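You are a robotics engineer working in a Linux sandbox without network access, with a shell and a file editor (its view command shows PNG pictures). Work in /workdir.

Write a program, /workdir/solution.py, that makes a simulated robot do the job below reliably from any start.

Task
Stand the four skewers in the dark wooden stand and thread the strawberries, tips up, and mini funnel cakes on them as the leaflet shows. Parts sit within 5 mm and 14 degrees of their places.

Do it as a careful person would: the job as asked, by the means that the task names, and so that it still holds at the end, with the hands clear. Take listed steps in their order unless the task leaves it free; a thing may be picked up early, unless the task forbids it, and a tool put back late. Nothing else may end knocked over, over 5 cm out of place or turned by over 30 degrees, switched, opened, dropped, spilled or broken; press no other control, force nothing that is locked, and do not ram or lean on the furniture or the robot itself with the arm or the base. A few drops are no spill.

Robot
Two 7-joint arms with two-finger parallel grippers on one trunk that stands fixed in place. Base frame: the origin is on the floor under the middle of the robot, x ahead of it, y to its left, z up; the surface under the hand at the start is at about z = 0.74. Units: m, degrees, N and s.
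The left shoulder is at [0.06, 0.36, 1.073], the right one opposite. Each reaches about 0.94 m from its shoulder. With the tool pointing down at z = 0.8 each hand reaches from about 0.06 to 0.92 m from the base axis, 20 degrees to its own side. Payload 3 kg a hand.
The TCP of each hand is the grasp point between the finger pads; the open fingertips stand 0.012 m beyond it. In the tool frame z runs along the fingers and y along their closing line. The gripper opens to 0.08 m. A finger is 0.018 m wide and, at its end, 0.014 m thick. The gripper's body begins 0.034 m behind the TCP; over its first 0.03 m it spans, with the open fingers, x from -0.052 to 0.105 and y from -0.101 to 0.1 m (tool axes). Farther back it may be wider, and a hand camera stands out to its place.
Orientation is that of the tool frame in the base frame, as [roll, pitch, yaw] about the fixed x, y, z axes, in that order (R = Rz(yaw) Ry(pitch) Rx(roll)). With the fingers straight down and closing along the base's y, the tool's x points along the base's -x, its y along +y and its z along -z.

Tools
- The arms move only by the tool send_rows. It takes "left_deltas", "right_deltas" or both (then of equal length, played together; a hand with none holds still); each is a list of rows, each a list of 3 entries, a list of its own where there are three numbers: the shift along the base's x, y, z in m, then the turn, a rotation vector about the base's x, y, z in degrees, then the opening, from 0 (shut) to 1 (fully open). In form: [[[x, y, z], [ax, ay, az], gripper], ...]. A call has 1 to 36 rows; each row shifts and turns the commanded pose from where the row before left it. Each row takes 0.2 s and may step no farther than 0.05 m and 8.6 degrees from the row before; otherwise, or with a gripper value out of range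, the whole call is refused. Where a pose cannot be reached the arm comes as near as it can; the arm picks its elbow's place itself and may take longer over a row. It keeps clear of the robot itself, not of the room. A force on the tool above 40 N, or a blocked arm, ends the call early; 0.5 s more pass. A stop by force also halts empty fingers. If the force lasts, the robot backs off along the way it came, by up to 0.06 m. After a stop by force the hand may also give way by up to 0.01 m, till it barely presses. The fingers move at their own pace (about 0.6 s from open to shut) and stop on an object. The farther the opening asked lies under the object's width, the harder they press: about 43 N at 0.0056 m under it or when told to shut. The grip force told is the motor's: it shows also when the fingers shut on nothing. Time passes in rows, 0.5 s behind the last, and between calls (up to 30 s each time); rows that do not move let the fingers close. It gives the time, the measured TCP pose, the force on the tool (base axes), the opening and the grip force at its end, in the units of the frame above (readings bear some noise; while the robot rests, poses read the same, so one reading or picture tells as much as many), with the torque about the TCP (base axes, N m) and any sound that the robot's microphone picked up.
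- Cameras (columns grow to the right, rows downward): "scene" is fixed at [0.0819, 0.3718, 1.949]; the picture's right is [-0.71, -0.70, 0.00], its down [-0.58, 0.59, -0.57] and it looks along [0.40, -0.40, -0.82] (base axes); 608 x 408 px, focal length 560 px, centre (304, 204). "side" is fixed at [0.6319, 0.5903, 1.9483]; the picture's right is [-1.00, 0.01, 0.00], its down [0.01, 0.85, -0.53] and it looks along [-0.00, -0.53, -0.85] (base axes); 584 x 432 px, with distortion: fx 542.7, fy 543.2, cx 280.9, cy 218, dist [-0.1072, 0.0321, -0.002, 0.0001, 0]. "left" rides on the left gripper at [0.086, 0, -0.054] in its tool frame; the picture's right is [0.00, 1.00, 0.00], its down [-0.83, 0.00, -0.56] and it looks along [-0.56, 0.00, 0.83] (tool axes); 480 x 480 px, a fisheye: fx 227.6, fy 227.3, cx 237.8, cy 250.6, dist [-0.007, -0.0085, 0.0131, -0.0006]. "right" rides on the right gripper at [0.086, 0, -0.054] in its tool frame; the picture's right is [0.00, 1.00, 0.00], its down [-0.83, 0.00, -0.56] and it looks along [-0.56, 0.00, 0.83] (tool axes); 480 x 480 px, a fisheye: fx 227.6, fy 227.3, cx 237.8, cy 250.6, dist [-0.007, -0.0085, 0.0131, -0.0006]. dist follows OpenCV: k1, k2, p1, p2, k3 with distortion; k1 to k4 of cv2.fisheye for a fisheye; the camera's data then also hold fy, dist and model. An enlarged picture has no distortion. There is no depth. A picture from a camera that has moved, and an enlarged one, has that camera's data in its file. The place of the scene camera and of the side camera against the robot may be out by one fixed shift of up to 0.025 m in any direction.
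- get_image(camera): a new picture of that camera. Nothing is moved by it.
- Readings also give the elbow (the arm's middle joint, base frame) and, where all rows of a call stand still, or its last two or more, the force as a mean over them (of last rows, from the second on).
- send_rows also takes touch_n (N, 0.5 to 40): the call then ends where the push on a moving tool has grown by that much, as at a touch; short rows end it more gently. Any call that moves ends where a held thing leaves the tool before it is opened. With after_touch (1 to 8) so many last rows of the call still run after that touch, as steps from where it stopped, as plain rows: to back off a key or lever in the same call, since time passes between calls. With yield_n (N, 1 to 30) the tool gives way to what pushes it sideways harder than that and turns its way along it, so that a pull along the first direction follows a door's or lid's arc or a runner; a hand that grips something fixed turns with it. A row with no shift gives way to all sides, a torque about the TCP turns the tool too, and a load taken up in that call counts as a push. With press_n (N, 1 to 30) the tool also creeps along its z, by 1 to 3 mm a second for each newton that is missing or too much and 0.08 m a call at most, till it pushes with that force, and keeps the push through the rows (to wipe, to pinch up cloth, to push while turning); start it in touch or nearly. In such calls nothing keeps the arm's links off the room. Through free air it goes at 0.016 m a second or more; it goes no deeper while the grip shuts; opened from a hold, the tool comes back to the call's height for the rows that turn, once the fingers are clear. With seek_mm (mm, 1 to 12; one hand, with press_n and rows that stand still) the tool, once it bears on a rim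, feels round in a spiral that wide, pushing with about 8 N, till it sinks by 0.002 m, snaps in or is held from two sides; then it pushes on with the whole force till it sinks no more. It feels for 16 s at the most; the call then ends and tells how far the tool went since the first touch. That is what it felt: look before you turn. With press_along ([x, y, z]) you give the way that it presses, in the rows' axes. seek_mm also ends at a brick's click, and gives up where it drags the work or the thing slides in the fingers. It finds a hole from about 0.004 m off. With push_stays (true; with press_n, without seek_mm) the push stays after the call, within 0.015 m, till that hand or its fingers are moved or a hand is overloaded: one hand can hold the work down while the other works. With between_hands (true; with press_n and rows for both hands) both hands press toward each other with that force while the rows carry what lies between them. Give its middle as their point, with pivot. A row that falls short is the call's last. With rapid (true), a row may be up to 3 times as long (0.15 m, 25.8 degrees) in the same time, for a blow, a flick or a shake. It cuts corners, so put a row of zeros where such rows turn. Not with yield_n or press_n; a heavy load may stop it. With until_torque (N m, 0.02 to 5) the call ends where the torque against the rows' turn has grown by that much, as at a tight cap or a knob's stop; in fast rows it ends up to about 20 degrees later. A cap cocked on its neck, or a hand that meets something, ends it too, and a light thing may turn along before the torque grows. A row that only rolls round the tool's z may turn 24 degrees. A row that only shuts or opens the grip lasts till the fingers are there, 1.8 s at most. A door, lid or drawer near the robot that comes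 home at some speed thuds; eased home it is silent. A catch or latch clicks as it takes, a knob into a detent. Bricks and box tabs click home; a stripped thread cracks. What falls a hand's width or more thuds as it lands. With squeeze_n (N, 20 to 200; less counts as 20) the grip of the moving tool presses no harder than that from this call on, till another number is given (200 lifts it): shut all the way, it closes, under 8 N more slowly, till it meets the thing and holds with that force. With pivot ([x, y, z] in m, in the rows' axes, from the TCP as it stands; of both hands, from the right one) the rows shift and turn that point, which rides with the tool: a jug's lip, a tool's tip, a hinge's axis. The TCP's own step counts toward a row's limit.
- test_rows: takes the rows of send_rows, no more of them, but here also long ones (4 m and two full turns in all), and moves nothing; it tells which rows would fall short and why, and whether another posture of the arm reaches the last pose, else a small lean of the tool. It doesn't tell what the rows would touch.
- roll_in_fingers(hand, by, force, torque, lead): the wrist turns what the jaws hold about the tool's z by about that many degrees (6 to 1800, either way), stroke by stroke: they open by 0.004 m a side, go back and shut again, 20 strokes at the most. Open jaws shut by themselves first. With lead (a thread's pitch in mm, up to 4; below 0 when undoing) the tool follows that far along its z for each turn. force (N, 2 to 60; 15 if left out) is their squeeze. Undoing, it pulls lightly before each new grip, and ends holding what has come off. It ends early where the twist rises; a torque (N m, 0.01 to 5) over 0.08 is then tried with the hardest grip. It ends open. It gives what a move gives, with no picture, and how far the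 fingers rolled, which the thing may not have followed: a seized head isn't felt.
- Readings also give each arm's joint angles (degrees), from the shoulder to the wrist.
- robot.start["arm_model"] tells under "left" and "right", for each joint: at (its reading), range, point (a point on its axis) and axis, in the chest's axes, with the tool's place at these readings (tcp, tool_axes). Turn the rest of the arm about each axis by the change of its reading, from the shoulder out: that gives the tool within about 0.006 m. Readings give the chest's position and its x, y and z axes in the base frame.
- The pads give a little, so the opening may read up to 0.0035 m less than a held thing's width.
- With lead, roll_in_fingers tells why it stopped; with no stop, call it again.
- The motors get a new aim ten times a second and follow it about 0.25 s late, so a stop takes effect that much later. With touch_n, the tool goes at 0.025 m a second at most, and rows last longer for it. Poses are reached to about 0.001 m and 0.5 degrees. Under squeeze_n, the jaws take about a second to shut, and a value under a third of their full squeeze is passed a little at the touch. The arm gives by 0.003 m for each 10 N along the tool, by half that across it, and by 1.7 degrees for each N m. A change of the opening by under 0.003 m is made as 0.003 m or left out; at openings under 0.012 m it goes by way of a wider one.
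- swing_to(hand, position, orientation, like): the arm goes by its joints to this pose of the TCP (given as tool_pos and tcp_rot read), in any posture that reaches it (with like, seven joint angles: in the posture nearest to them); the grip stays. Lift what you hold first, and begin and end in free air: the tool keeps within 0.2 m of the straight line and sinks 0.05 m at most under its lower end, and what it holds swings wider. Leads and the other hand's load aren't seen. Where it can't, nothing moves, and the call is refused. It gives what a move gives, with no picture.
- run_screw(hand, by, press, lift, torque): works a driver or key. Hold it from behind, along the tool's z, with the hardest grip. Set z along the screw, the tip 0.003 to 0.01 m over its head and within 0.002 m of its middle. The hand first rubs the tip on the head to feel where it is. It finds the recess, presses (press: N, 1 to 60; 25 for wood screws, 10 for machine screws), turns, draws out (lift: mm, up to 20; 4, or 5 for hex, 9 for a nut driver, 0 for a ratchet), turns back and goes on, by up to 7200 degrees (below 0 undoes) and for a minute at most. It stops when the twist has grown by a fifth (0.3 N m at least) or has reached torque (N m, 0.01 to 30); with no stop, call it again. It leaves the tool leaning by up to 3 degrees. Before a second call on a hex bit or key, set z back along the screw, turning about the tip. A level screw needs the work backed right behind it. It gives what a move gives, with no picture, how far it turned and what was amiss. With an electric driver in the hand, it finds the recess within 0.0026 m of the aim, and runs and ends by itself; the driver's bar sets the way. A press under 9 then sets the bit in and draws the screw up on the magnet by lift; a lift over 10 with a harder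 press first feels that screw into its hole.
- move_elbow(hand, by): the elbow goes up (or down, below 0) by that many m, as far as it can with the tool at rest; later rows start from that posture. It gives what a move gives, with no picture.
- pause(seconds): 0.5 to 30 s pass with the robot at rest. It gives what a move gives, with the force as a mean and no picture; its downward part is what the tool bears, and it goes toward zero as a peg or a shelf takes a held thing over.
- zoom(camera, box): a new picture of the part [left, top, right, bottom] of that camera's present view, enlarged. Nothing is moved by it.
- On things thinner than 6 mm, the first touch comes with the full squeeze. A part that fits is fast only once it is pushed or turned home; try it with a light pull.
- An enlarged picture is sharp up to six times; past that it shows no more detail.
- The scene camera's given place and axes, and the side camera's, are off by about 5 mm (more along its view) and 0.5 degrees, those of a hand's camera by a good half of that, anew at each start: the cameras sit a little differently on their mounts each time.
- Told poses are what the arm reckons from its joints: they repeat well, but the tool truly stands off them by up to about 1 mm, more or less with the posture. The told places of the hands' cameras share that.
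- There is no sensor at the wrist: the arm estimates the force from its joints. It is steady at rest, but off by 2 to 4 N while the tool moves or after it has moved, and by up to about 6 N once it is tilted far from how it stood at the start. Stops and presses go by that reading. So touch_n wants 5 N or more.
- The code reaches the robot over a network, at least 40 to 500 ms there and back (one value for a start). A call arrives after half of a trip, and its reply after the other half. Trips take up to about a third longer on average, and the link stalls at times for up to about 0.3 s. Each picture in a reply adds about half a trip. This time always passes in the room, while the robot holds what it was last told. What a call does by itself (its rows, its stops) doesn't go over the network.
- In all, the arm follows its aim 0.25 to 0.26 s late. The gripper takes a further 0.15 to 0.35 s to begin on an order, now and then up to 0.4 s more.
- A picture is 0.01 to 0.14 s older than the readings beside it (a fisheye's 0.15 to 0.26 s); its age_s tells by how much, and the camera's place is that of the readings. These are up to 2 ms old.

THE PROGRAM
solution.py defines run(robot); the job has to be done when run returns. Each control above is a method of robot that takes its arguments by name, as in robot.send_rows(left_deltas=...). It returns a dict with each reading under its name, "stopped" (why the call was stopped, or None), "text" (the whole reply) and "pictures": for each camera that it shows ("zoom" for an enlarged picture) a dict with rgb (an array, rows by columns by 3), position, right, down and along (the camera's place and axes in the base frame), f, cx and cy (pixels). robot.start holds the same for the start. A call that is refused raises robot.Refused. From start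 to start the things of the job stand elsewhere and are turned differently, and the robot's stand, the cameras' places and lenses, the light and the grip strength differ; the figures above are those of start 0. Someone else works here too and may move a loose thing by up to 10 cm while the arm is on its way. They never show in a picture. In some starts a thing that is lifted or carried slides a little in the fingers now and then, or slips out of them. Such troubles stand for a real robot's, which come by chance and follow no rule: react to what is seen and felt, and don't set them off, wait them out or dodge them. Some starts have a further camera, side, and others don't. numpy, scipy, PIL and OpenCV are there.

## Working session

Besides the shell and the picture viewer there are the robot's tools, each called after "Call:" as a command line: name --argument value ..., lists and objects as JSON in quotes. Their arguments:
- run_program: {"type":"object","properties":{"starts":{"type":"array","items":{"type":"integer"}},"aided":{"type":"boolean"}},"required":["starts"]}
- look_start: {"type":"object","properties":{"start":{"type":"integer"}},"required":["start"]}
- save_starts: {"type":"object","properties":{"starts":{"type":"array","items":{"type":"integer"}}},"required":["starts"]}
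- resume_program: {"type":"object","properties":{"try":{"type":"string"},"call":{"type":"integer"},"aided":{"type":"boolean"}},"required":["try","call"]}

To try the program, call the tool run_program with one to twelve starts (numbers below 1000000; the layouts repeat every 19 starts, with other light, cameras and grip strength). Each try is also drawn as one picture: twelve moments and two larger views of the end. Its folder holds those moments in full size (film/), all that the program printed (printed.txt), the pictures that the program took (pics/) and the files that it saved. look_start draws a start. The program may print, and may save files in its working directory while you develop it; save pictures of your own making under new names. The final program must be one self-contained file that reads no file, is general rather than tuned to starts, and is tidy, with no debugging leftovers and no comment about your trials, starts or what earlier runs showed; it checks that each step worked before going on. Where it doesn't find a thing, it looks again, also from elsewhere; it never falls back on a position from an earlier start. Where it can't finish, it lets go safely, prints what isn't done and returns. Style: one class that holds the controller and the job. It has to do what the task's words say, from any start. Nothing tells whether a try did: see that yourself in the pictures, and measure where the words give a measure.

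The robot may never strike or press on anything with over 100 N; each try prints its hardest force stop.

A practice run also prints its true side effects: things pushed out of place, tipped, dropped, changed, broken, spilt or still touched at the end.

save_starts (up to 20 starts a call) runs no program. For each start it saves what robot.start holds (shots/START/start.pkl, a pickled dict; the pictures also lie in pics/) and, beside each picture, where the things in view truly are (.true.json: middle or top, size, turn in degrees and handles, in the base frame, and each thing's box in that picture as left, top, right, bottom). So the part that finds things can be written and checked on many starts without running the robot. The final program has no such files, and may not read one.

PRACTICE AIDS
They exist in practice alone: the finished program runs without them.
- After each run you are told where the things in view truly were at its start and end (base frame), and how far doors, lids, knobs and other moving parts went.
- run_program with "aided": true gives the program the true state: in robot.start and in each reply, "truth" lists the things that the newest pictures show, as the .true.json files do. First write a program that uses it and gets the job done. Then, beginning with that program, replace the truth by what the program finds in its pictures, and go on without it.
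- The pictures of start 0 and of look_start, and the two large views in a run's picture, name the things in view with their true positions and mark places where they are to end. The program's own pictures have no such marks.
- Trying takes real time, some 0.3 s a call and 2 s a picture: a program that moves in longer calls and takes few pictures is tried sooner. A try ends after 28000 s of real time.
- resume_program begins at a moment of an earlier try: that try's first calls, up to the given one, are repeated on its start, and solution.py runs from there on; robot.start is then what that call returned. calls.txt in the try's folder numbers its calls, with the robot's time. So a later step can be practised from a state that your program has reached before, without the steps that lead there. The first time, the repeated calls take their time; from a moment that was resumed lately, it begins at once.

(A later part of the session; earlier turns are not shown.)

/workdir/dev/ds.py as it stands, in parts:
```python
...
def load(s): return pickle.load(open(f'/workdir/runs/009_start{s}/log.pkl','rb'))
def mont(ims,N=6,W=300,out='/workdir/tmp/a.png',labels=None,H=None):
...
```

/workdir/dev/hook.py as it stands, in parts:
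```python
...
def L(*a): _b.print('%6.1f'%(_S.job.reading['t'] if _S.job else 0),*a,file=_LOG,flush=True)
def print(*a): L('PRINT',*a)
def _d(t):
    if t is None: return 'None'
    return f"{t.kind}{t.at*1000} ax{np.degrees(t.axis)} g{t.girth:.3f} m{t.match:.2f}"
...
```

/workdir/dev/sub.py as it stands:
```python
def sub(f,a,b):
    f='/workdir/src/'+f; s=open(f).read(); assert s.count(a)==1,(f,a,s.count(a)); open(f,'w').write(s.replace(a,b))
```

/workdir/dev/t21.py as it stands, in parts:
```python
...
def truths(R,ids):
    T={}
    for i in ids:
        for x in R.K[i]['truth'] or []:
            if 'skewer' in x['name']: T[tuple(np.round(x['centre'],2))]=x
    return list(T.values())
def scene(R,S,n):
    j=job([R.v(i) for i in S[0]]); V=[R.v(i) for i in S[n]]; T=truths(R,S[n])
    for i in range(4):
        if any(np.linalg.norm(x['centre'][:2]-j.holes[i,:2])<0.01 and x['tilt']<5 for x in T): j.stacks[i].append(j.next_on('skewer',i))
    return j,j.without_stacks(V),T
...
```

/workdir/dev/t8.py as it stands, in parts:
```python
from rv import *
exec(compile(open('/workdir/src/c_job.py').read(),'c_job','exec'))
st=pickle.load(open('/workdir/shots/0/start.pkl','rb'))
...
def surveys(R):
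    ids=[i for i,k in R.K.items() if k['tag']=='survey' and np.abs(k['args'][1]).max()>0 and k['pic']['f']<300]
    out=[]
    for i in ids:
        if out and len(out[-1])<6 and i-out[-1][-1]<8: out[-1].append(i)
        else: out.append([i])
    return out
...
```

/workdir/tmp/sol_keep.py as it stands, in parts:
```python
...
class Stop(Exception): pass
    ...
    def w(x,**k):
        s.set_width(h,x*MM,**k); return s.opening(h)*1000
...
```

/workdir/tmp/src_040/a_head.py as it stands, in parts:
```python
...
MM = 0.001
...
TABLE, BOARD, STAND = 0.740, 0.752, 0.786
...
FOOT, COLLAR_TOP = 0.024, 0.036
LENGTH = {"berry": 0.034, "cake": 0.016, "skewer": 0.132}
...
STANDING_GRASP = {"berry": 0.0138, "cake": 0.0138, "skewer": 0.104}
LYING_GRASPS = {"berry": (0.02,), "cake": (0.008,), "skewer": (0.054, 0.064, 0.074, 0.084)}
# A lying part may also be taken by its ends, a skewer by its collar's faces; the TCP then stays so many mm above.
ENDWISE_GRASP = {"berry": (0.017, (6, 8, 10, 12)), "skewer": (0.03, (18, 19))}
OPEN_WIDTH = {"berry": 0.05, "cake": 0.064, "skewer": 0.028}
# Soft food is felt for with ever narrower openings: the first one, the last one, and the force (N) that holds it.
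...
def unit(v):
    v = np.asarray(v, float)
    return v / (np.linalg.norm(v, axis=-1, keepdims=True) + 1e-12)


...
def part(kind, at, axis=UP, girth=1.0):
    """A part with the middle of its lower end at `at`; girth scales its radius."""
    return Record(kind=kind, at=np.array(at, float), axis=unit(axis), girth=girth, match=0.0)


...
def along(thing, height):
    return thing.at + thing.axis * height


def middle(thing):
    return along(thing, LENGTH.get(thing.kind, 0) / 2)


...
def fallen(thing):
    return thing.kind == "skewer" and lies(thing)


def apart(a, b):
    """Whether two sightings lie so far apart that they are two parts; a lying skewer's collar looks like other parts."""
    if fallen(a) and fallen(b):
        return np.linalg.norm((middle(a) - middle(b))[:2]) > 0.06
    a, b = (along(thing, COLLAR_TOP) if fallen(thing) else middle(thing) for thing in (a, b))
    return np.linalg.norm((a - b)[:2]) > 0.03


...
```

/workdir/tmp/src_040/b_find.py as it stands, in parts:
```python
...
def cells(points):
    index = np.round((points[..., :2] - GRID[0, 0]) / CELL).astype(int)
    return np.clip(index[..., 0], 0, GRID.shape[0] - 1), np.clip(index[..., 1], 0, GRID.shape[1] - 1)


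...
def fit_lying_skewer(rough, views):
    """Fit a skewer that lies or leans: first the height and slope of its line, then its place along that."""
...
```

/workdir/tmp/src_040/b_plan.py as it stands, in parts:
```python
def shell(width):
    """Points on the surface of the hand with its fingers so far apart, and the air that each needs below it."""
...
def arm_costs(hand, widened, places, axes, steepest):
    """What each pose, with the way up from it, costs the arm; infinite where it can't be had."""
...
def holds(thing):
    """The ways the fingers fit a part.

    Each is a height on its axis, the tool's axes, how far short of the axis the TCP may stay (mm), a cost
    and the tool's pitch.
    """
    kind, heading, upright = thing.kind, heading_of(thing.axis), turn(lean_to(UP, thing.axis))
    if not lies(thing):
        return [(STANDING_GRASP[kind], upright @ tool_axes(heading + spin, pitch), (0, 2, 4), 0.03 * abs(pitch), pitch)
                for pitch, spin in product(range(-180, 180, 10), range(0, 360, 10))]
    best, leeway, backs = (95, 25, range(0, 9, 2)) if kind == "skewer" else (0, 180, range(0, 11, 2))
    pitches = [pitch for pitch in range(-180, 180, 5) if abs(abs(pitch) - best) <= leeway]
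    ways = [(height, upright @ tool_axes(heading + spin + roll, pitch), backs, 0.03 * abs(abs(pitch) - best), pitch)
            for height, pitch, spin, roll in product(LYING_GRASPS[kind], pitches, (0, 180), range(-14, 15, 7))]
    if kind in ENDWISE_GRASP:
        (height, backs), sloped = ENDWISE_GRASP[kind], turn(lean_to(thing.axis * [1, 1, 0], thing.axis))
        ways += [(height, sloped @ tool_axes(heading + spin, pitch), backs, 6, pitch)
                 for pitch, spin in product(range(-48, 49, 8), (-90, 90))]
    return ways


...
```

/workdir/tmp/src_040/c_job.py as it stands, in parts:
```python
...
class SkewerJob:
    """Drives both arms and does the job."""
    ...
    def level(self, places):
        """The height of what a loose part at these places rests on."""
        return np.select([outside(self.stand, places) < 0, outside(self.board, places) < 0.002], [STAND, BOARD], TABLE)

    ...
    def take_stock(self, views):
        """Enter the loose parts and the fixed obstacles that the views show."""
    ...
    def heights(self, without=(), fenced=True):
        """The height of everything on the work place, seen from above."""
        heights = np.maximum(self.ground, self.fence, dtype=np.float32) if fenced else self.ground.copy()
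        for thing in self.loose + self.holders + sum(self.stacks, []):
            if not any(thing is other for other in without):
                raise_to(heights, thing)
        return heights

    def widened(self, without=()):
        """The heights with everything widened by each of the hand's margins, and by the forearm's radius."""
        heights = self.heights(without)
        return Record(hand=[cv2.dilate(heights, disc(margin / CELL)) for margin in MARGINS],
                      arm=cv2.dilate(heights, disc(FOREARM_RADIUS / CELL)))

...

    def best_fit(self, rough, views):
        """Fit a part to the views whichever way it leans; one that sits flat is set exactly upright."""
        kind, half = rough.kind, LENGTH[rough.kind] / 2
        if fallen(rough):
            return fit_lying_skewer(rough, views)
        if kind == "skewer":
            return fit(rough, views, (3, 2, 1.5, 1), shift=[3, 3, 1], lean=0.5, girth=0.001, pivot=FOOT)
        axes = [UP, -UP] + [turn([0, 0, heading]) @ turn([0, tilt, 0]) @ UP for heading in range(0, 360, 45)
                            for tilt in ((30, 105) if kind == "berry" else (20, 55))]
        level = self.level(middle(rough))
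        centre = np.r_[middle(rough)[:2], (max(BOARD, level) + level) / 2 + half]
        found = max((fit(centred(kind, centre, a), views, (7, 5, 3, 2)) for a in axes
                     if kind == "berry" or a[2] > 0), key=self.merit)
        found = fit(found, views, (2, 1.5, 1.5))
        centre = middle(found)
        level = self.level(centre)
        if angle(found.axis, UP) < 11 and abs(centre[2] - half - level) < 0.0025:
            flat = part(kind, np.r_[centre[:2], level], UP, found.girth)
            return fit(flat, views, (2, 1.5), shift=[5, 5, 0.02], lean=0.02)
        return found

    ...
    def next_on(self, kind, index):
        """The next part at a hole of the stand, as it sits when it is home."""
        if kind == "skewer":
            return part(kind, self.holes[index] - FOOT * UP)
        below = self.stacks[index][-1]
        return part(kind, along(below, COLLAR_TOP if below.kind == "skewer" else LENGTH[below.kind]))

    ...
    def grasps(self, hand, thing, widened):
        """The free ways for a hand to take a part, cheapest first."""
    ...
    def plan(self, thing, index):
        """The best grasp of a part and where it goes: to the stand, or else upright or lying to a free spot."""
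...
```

```bash
cd /workdir; awk '$1>355 && $1<480' runs/041_start85/log.txt | grep -v "    fit.*skewer" | cut -c1-200 | head -50;  python3 dev/rv.py W300 N4 041_start85 130-133 185-187 041_start66 111-113 041_start89 235-236
```

```text
 357.0     fit [121, 122, 123] cake[ 689.2 -140.8  798.2] ax[-0.1 -0.2 57.3] g0.998 m0.69 moved [0.3 1.  0.2]  err[0.2 0.2 0.2] tilt 0
 357.0   confirm OK
 357.0 bring ========== ('cake', 2) real 510
 357.0 measure cake[ 496. -364.  740.] ax[ 0.   0.  57.3] g1.000 m0.65
 366.8     fit [124, 126, 128] cake[ 498.6 -362.9  749.5] ax[-23.    1.6  52.4] g1.008 m0.72 moved [ 0.  -0.  -0.1]  err[ 1.4  1.3 -1.2] tilt 28
 366.8   plan right (0.0138, 20, 4) [ 492.8 -362.5  766.1] yaw -4 lean [-0.3 -3.7] c2.9 -> stand [ 689.5 -216.7  866. ] yaw 50 lean [-15.3  12.9] c0.6 j [  1. -10.  13. 154.   4.  36.  11.]
 366.8 pick 
 369.7     fit [130] cake[ 498.6 -363.9  749.5] ax[-23.    1.6  52.4] g1.008 m0.79 moved [ 0.1 -1.   0. ]  err[ 1.4  0.3 -1.2] tilt 28
 373.5 grip (array([ 493. , -362.9,  766.3]), [-1.2, 0.6, 0.9])
 394.9   grip 21 52.1/51.9:0.1 0.0 0.0 0.2 55.2/54.9:0.0 51.2/51.1:0.1 0.8 0.5 0.7 54.3/54.1:0.1 50.3/50.3:0.9 0.6 0.4 0.8
 394.9   held 131 cake[-3.8 -0.  17.1] ax[ 19.5   0.  -53.9] g1.009 m0.08 first 0.08 d [ 0.8 -0.   0. ] gf 0.8 w 0.0503  err[5.9 0.3 0.5] tilt 22
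 394.9 PRINT Setback: the cake is not seen between the fingers
 394.9 empty 
 394.9   held 132 cake[-1.4 -0.  19.3] ax[ 18.8  -0.  -54.1] g1.009 m0.72 first 0.72 d [ 3.1 -0.   2.1] gf 0.8 w 0.0503  err[ 3.8  0.4 -1.7] tilt 22
 394.9 set_down 
 402.3 let_go 
 406.1 empty 
 406.1 confirm 
 413.7     fit [133, 134, 135] cake[ 690.4 -218.4  799.1] ax[-0.1 -0.2 57.3] g0.999 m0.11 moved [ 1.7 -0.7  1.1]  err[  1.4 -77.4   1.1] tilt 0
 413.7 PRINT Setback: no cake is seen at place 3
 413.7 survey 
 431.6   survey b604,96:0.85 b790,234:0.78 b578,12:0.71 b558,186:0.60 b456,-12:0.54 c498,-452:0.67 c600,-398:0.64 c556,-598:0.62 c780,-502:0.52 c730,-616:0.41 holes [ 688.8 -179.9  786. ] [array([ 2.8
 431.6 confirm 
 442.2     fit [142, 143, 144] cake[ 690.9 -217.6  799.8] ax[ 0.7  0.  57.3] g0.992 m0.15 moved [2.3 0.2 1.8]  err[  2.  -76.6   1.8] tilt 0
 442.2 PRINT Setback: no cake is seen at place 3
 442.2 bring ========== ('cake', 2) real 631
 442.2 measure cake[ 600. -398.  752.] ax[ 0.   0.  57.3] g1.000 m0.64
 447.4     fit [145, 147, 149] cake[ 599.  -398.4  752.9] ax[-0.9 -1.  57.3] g0.994 m0.73 moved [-0.1 -0.1  0.4]  err[0.9 0.5 0.9] tilt 0
 447.4     fit [145, 147, 149] cake[ 599.2 -398.5  752. ] ax[-0.   0.  57.3] g0.996 m0.72 moved [0.3 0.  0. ]  err[1.2 0.5 0. ] tilt 0
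 447.4   plan right (0.0138, 0, 0) [ 599.2 -398.5  765.8] yaw 43 lean [-0. -0.] c0.0 -> stand [ 688.7 -217.8  866. ] yaw 60 lean [ 0. -0.] c0.0 j [-12.  10.  -5. 128.   2.  42. -18.]
 447.4 pick 
 450.9     fit [151] cake[ 598.2 -398.3  752. ] ax[-0.  -0.  57.3] g0.998 m0.66 moved [-1.1  0.1  0. ]  err[0.2 0.7 0. ] tilt 0
 454.9 grip (array([ 598. , -398.9,  766.6]), [0.2, -0.2, 0.2])
 472.0   grip 16 53.2/53.0:0.1 0.1 0.0 0.0 56.2/56.0:0.1 52.2/52.0:0.0 0.0 0.0 0.0 55.2/55.0:0.0 51.2/51.5:2.5 1.4 1.2 2.2
 472.0   held 152 cake[-0.7 -0.1 14.6] ax[  0.3   0.1 -57.3] g0.998 m0.72 first 0.72 d [-0.2 -0.1 -0. ] gf 2.2 w 0.0515  err[ 0.3  0.5 -0.2] tilt 0
 473.7   held 153 cake[-0.8 -0.1 14.4] ax[  0.3   0.2 -57.3] g0.998 m0.70 first 0.70 d [-0.1 -0.1 -0.1] gf 1.7 w 0.0515  err[0.7 0.6 0.4] tilt 0
 473.7 thread 
 478.2   held 154 cake[-0.9 -0.2 14.5] ax[  0.1   0.3 -57.3] g0.998 m0.66 first 0.66 d [-0.1 -0.   0.1] gf 1.1 w 0.0515  err[0.8 1.2 0.2] tilt 0
```

View /workdir/tmp/a.png

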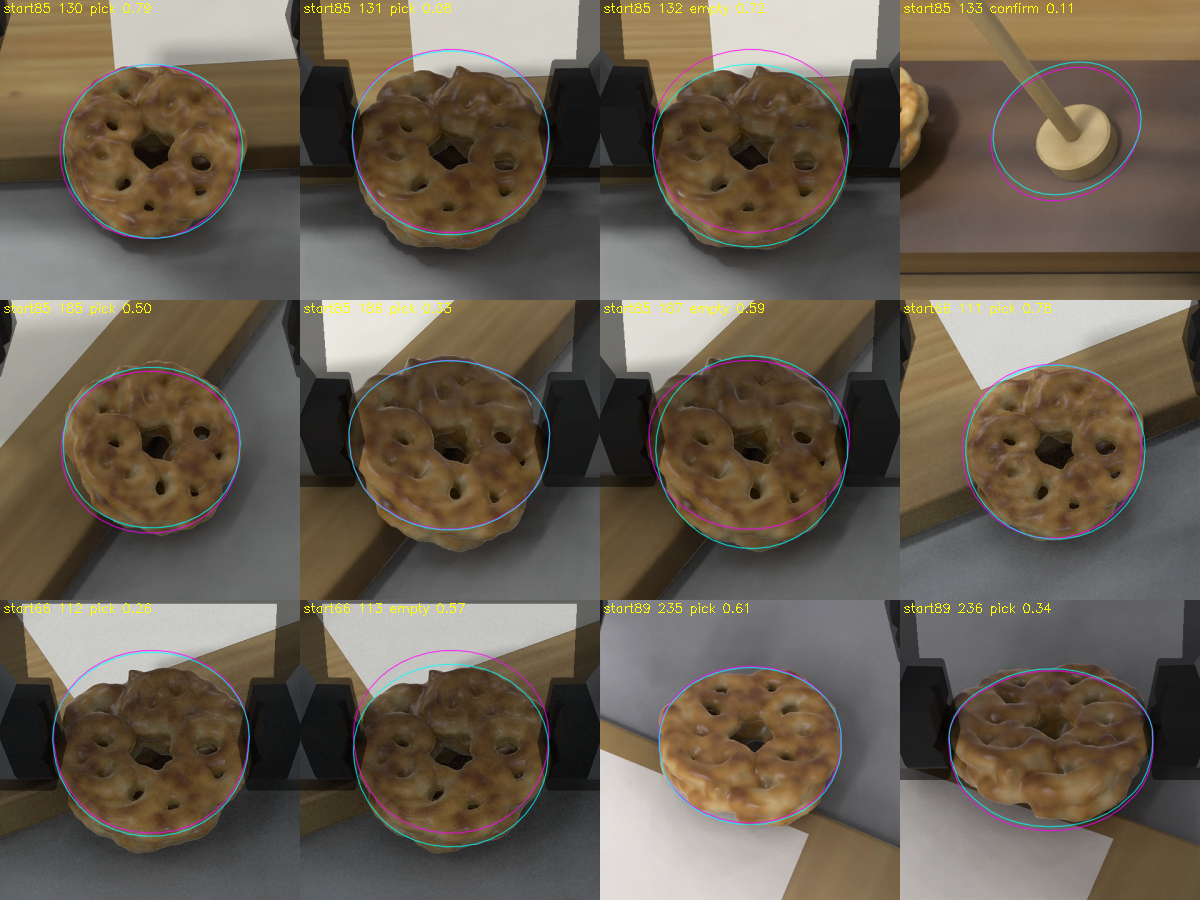

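```bash
cd /workdir; cat > dev/slips.py <<'E'
import glob,re,sys,numpy as np
rows=[]
for r in sorted(sum([glob.glob('/workdir/runs/%s_*'%n) for n in sys.argv[1:]],[])):
    cur=None
    for l in open(r+'/log.txt'):
        if re.match(r'\s*[\d.]+ pick',l): cur=dict(run=r[-11:],gf=[],kind=None,out='',t=l[:7]); rows.append(cur)
        elif cur is not None:
            m=re.search(r'held \d+ (\w+)\[.* m([\d.]+) .*gf ([\d.-]+) w ([\d.]+)\s+err\[(.*?)\]',l)
            if m:
                cur['kind']=m[1]; cur['gf'].append(float(m[3])); e=np.array(m[5].replace('-',' -').split(),float)
                if np.linalg.norm(e)>12: cur['out']=cur['out'] or 'LOST@%d'%len(cur['gf'])
            m=re.search(r'  grip \d+ (.*)',l)
            if m: cur['grip']=[float(x.split(':')[-1]) for x in m[1].split()[-3:]]
            if 'slid in' in l: cur['out']=cur['out'] or 'slid@%d'%len(cur['gf'])
            if 'left the tool' in l: cur['out']=cur['out'] or 'LEFT'
            if 'let_go' in l: cur=None
for k in ('berry','cake'):
    R=[x for x in rows if x['kind']==k]; f=np.array([np.mean(x['grip']) for x in R]); print(k,len(R),np.percentile(f,[0,10,25,50,75,90,100]).round(2))
    for x in R:
        if x['out']: print('  ',x['run'],x['t'],'%.2f'%np.mean(x['grip']),x['gf'],x['out'])
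print('skewer',sum(x['kind']=='skewer' for x in rows),[(x['run'],x['out']) for x in rows if x['kind']=='skewer' and x['out']])
E
python3 dev/slips.py 036 037 041
```

```text
berry 211 [0.47 0.53 0.67 0.83 1.1  1.27 1.77]
   036_start67  618.0  1.30 [1.3, 0.9, 0.1, 0.1] LOST@3
   036_start67  713.1  0.70 [0.8, 0.0, 0.0] LOST@1
   037_start73 1277.3  1.23 [1.5, 1.0, 1.0, 0.1, 0.1] LOST@4
   041_start66 1368.5  1.20 [1.2, 0.0, 0.0] LOST@2
   041_start82  710.4  0.63 [0.6, 0.3, 0.0, 0.0] LOST@3
   041_start87  722.1  0.53 [0.6, 0.0, 0.0] LOST@2
cake 203 [0.3  0.7  1.03 1.37 1.6  1.8  3.07]
   036_start58  763.8  0.90 [1.2, 0.9, 0.6, 0.9] LEFT
   036_start66  735.7  1.23 [1.6, 1.6, 0.2, 0.2] LOST@3
   036_start66 1108.8  1.50 [1.2, 0.0, 0.0] LOST@2
   036_start67  265.5  0.70 [1.4, 1.1, 1.1] slid@2
   036_start67 1144.4  1.20 [1.1, 1.5, 0.0, 0.0] LOST@3
   037_start64 1186.2  0.77 [0.7, 0.7, 0.7, 1.1] LEFT
   037_start69  321.7  1.53 [1.2, 0.1, 0.1] LOST@2
   037_start72  918.5  1.03 [1.1, 1.3, 1.0, 1.2] LEFT
   037_start73  602.0  1.70 [1.4, 0.0, 0.0] LOST@2
   037_start75  534.3  0.70 [0.6, 0.7, 0.8, 0.8] LEFT
   041_start64  394.5  1.10 [1.1, 0.9, 0.5, 1.2] LEFT
   041_start66  490.0  1.10 [1.3, 1.2, 0.1, 0.1] LOST@3
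   041_start66  750.8  0.40 [0.3, 0.3, 1.4, 0.0] LEFT
   041_start66  951.8  1.87 [2.2, 1.5, 0.2, 0.2] LOST@3
   041_start66 1291.5  0.30 [0.1, 1.2, 1.0, 0.3] LEFT
   041_start85 1027.3  0.87 [0.8, 0.9, 1.2, 1.0] LEFT
   041_start89  890.9  1.50 [1.6, 1.9, 0.7, 0.7] slid@3
skewer 129 [('036_start60', 'LEFT'), ('037_start69', 'LEFT')]
```

```bash
cd /workdir/dev; cat > t24.py <<'E'
# scenes in which there was no free way to take a lying skewer
from t21 import *
import re,os
def cases():
    for run in sorted(glob.glob('/workdir/runs/039_*')+glob.glob('/workdir/runs/040_*')):
        run=run.split('/')[-1]; L=open(f'/workdir/runs/{run}/log.txt').read().split('\n'); seen=set()
        for a,b in zip(L,L[1:]):
            if 'lying fit' in a and 'no free way to take' in b: yield run,int(re.search(r'\[(\d+),',a)[1])
def build():
    out=[]; done=set()
    for run,vid in cases():
        R=RV(run); S=surveys(R); n=max(k for k in range(len(S)) if S[k][-1]<vid)
        j,V,T=scene(R,S,n)
        # skewers placed since that survey
        T2=truths(R,range(vid,vid+6))
        for i in range(4):
            if not j.stacks[i] and any(np.linalg.norm(x['centre'][:2]-j.holes[i,:2])<0.01 and x['tilt']<5 for x in T2): j.stacks[i].append(j.next_on('skewer',i))
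        key=(run,sum(map(len,j.stacks)))
        if key in done: continue
        done.add(key)
        j0,V0,T0=scene(R,S,0); j0.take_stock(V0); H=[x['centre'] for x in T0]
        j.setbacks=[np.zeros(2)]; keep=j.stacks; j.stacks=[s if any(np.linalg.norm(x['centre'][:2]-j.holes[i,:2])<0.01 for x in T) else [] for i,s in enumerate(keep)]; j.take_stock(V); j.stacks=keep
        th=P([f for f in R.K[vid]['fits'] if f[1]['kind']=='skewer'][-1][1])
        j.holders=[part('holder',np.r_[h[:2],BOARD]) for h in H]
        still=[x for x in truths(R,list(range(vid,vid+6))+(S[n] if key[1]==sum(np.linalg.norm(x['centre'][:2]-j.holes[i,:2])<0.01 for x in T for i in range(4)) else [])) if x['tilt']<5]
        j.loose=[t for t in j.loose if t.kind!='skewer' or (fallen(t) and apart(t,th)) or (not fallen(t) and apart(t,th) and (t.match<0.4 or any(np.linalg.norm(x['centre'][:2]-t.at[:2])<0.02 for x in still)))]+[th]
        del j.robot; out.append((key,vars(j),th))
    pickle.dump(out,open('/workdir/tmp/wedged.pkl','wb'))
if __name__=='__main__':
    if not os.path.exists('/workdir/tmp/wedged.pkl'): build()
    ims=[];lab=[]
    for key,v,th in pickle.load(open('/workdir/tmp/wedged.pkl','rb')):
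        j=SkewerJob(Record(start=st)); vars(j).update(v); o=''
        for mode in ('as is','no phantoms'):
            if mode!='as is': j.loose=[t for t in j.loose if t is th or t.kind!='skewer' or t.match>0.4]
            t0=time.time()
            try: p=j.plan(th,min(key[1],3)); o+=f" | {p.grasp.hand.name} {p.grasp.key} c{p.grasp.cost:.1f} "+('hand' if p.direct else 'lay')
            except RuntimeError if 'Trouble' not in globals() else Trouble: o+=' | NONE g%d'%sum(len(j.grasps(h,th,j.widened([th]))) for h in j.hands)
            o+=' %.0fs'%(time.time()-t0)
            if mode=='as is':
                h=j.heights(); a,b=cells(middle(th)); im=cv2.applyColorMap(np.uint8(np.clip((h-0.735)/0.12,0,1)*255),cv2.COLORMAP_TURBO)
                im=cv2.copyMakeBorder(im,80,80,80,80,0)[a:a+160,b:b+160][::-1,::-1,::-1]; ims.append(np.ascontiguousarray(im)); lab.append(str(key))
        print(key,_d(th) if 0 else middle(th)*1000,o,flush=True)
    mont(ims,4,300,labels=lab)
E
python3 t24.py
```

```text
('039_start4', 3) [761.3 -48.  794.2]  | NONE g0 2s | NONE g0 2s
('040_start35', 0) [644.4 113.8 759.8]  | NONE g0 2s | NONE g0 2s
('040_start35', 3) [643.9 114.4 761.1]  | NONE g0 2s | NONE g0 2s
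('040_start6', 3) [ 773.2 -276.8  760.8]  | NONE g0 1s | NONE g0 1s
('040_start8', 2) [ 621.1 -312.7  776.1]  | NONE g0 1s | NONE g0 1s
('040_start8', 3) [ 537.2 -126.5  760.6]  | NONE g0 2s | NONE g0 2s
```

View /workdir/tmp/a.png

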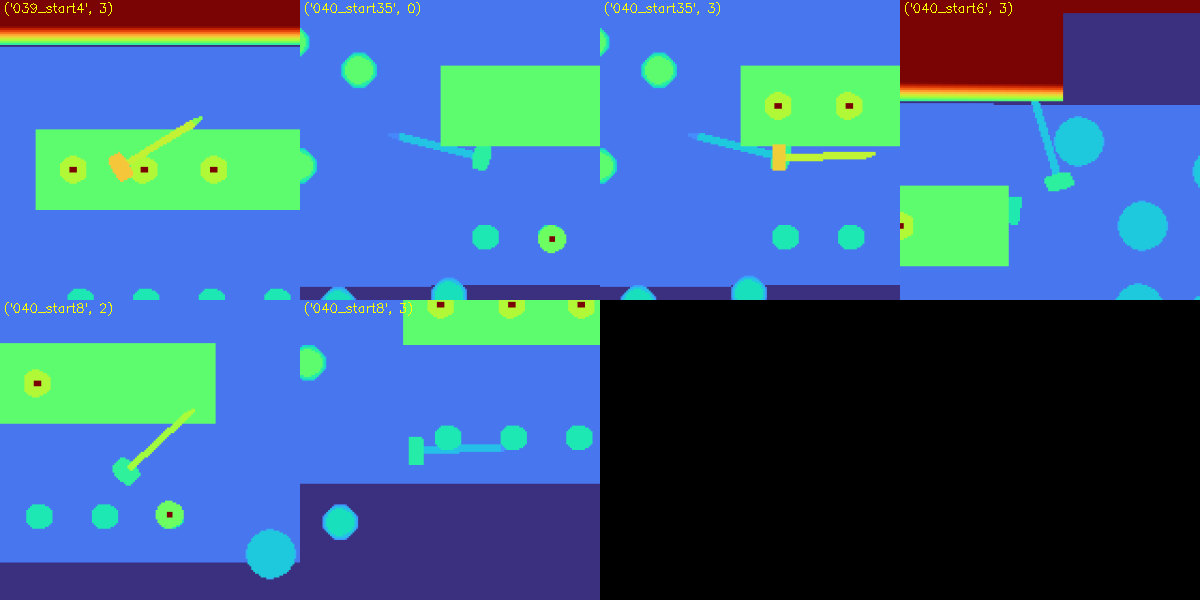

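```bash
cd /workdir; cat > tmp/p.py <<'E'
import sys; sys.path.insert(0,'dev')
from sub import sub
sub('a_head.py','''"skewer": (0.054, 0.064, 0.074, 0.084)}''','''"skewer": np.arange(0.054, 0.11, 0.01)}''')
sub('a_head.py','''"cake": 0.064, "skewer": 0.028}''','''"cake": 0.064, "skewer": 0.02}''')
sub('b_plan.py','''(95, 25, range(0, 9, 2)) if''','''(95, 35, (0, 2, 4, 6, 8, 9)) if''')
E
python3 tmp/p.py; cd dev; python3 t24.py
```

```text
('039_start4', 3) [761.3 -48.  794.2]  | NONE g0 3s | NONE g0 3s
('040_start35', 0) [644.4 113.8 759.8]  | NONE g0 3s | NONE g0 3s
('040_start35', 3) [643.9 114.4 761.1]  | NONE g0 4s | NONE g0 4s
('040_start6', 3) [ 773.2 -276.8  760.8]  | NONE g0 2s | NONE g0 2s
('040_start8', 2) [ 621.1 -312.7  776.1]  | right (np.float64(0.064), -60, 6) c6.4 lay 2s | right (np.float64(0.064), -60, 6) c6.4 lay 2s
('040_start8', 3) [ 537.2 -126.5  760.6]  | left (np.float64(0.094), -95, 8) c5.3 lay 3s | left (np.float64(0.094), -95, 8) c5.3 lay 3s
```

```bash
cd /workdir; cat > tmp/p.py <<'E'
import sys; sys.path.insert(0,'dev')
from sub import sub
sub('c_job.py','''            return fit_lying_skewer(rough, views)
''','''            return self.rested(fit_lying_skewer(rough, views))
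''')
sub('c_job.py','''    def best_fit(self''','''    def rested(self, skewer):
        """A lying skewer with its collar and its tip lifted out of what they rest on."""
        collar, tip = (along(skewer, height) for height in (COLLAR_TOP, LENGTH["skewer"]))
        for point, radius in ((collar, 0.0135), (tip, 0.0012)):
            point[2] = max(point[2], min(self.level(point), BOARD) + radius)
        skewer.axis = unit(tip - collar)
        skewer.at = collar - COLLAR_TOP * skewer.axis
        return skewer

    def best_fit(self''')
E
python3 tmp/p.py; cd dev; sed -i "s/vars(j).update(v); o=''/vars(j).update(v); o=''; j.rested(th)/" t24.py; python3 t24.py
cat > t25.py <<'E'
from t21 import *
key,v,th=pickle.load(open('/workdir/tmp/wedged.pkl','rb'))[int(sys.argv[1])]
j=SkewerJob(Record(start=st)); vars(j).update(v); j.rested(th); j.loose=[t for t in j.loose if t is th or t.kind!='skewer' or t.match>0.4]; W=j.widened([th]); pts,air=shell(OPEN_WIDTH['skewer']); res=[]
for hand in j.hands:
  for height,axes,backs,cost,k in holds(th):
    for back in backs if axes[2,2]<-0.3 else ():
        place=along(th,height)-back*MM*axes[:,2]
        a=arm_costs(hand,W,place[None],axes[None],52)[0]; w=pts@axes.T+place; d=W.hand[0][cells(w)]-(w[:,2]-air); bad=d>=0
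        res.append((bad.sum()+1000*(not np.isfinite(a)),hand.name,round(height,3),k,back,round(d.max()*1000,1),(pts[bad].mean(0)*1000).round() if bad.any() else None,(w[bad].mean(0)*1000).round() if bad.any() else None))
for r in sorted(res,key=lambda r:r[0])[:6]: print(r)
E
python3 t25.py 2; python3 t25.py 3;  python3 t25.py 0
```

```text
('039_start4', 3) [761.3 -48.  794.2]  | NONE g0 3s | NONE g0 3s
('040_start35', 0) [644.5 113.8 761.7]  | left (np.float64(0.10400000000000001), 95, 9) c4.2 lay 2s | left (np.float64(0.10400000000000001), 95, 9) c4.2 lay 2s
('040_start35', 3) [644.  114.5 761.6]  | left (np.float64(0.10400000000000001), 95, 9) c5.7 lay 2s | left (np.float64(0.10400000000000001), 95, 9) c5.7 lay 2s
('040_start6', 3) [ 773.2 -276.8  761.6]  | NONE g0 2s | NONE g0 2s
('040_start8', 2) [ 621.1 -312.7  776.1]  | right (np.float64(0.064), -60, 6) c6.4 lay 2s | right (np.float64(0.064), -60, 6) c6.4 lay 2s
('040_start8', 3) [ 537.2 -126.4  762. ]  | left (np.float64(0.094), -95, 8) c5.3 lay 3s | left (np.float64(0.094), -95, 8) c5.3 lay 3s
(np.int64(0), 'left', np.float64(0.094), -90, 9, np.float64(-0.7), None, None)
(np.int64(0), 'left', np.float64(0.094), 90, 9, np.float64(-0.7), None, None)
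(np.int64(0), 'left', np.float64(0.104), -95, 9, np.float64(-0.2), None, None)
(np.int64(0), 'left', np.float64(0.104), 95, 9, np.float64(-0.2), None, None)
(np.int64(2), 'right', np.float64(0.104), -100, 9, np.float64(40.6), array([  52.,  -52., -107.], dtype=float32), array([690.,  84., 870.]))
(np.int64(2), 'right', 0.03, 40, 19, np.float64(1.2), array([-52.,  18., -40.], dtype=float32), array([556.,  81., 780.]))
(np.int64(50), 'right', np.float64(0.054), -105, 9, np.float64(8.6), array([ -0., -18.,  10.], dtype=float32), array([ 767., -297.,  764.]))
(np.int64(50), 'right', np.float64(0.054), -95, 9, np.float64(8.2), array([ -1., -17.,  10.], dtype=float32), array([ 768., -296.,  764.]))
(np.int64(51), 'right', np.float64(0.054), -100, 9, np.float64(8.1), array([ -1., -17.,  10.], dtype=float32), array([ 768., -296.,  764.]))
(np.int64(54), 'right', np.float64(0.054), -95, 8, np.float64(9.2), array([ -2., -18.,  10.], dtype=float32), array([ 769., -297.,  764.]))
(np.int64(56), 'right', np.float64(0.054), -100, 8, np.float64(9.1), array([ -0., -17.,  10.], dtype=float32), array([ 768., -297.,  764.]))
(np.int64(58), 'right', np.float64(0.054), -120, 9, np.float64(12.5), array([  1., -18.,   9.], dtype=float32), array([ 766., -298.,  763.]))
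(np.int64(7), 'right', np.float64(0.084), 90, 9, np.float64(66.5), array([ -5.,  37., -46.], dtype=float32), array([740., -85., 847.]))
(np.int64(9), 'right', np.float64(0.094), -95, 9, np.float64(65.3), array([ 43., -16., -42.], dtype=float32), array([741., -45., 844.]))
(np.int64(9), 'right', 0.03, 0, 18, np.float64(82.1), array([ -4.,  15., -28.], dtype=float32), array([741.,  -7., 846.]))
(np.int64(9), 'right', 0.03, 0, 19, np.float64(81.1), array([ -4.,  15., -28.], dtype=float32), array([741.,  -8., 847.]))
(np.int64(12), 'right', np.float64(0.084), -90, 9, np.float64(66.5), array([ 56.,  -6., -51.], dtype=float32), array([740., -25., 859.]))
(np.int64(12), 'right', np.float64(0.084), -85, 9, np.float64(69.2), array([  2., -23., -18.], dtype=float32), array([753., -79., 819.]))
```

```bash
cd /workdir; wc -l src/*.py; cat mk.sh
```

```text
  300 src/a_head.py
  177 src/b_find.py
  176 src/b_plan.py
  760 src/c_job.py
 1413 total
#!/bin/bash
cd /workdir; cat src/*.py > solution.py; [ "$1" = final ] || cat dev/hook.py $1 >> solution.py; python3 -m py_compile solution.py
```

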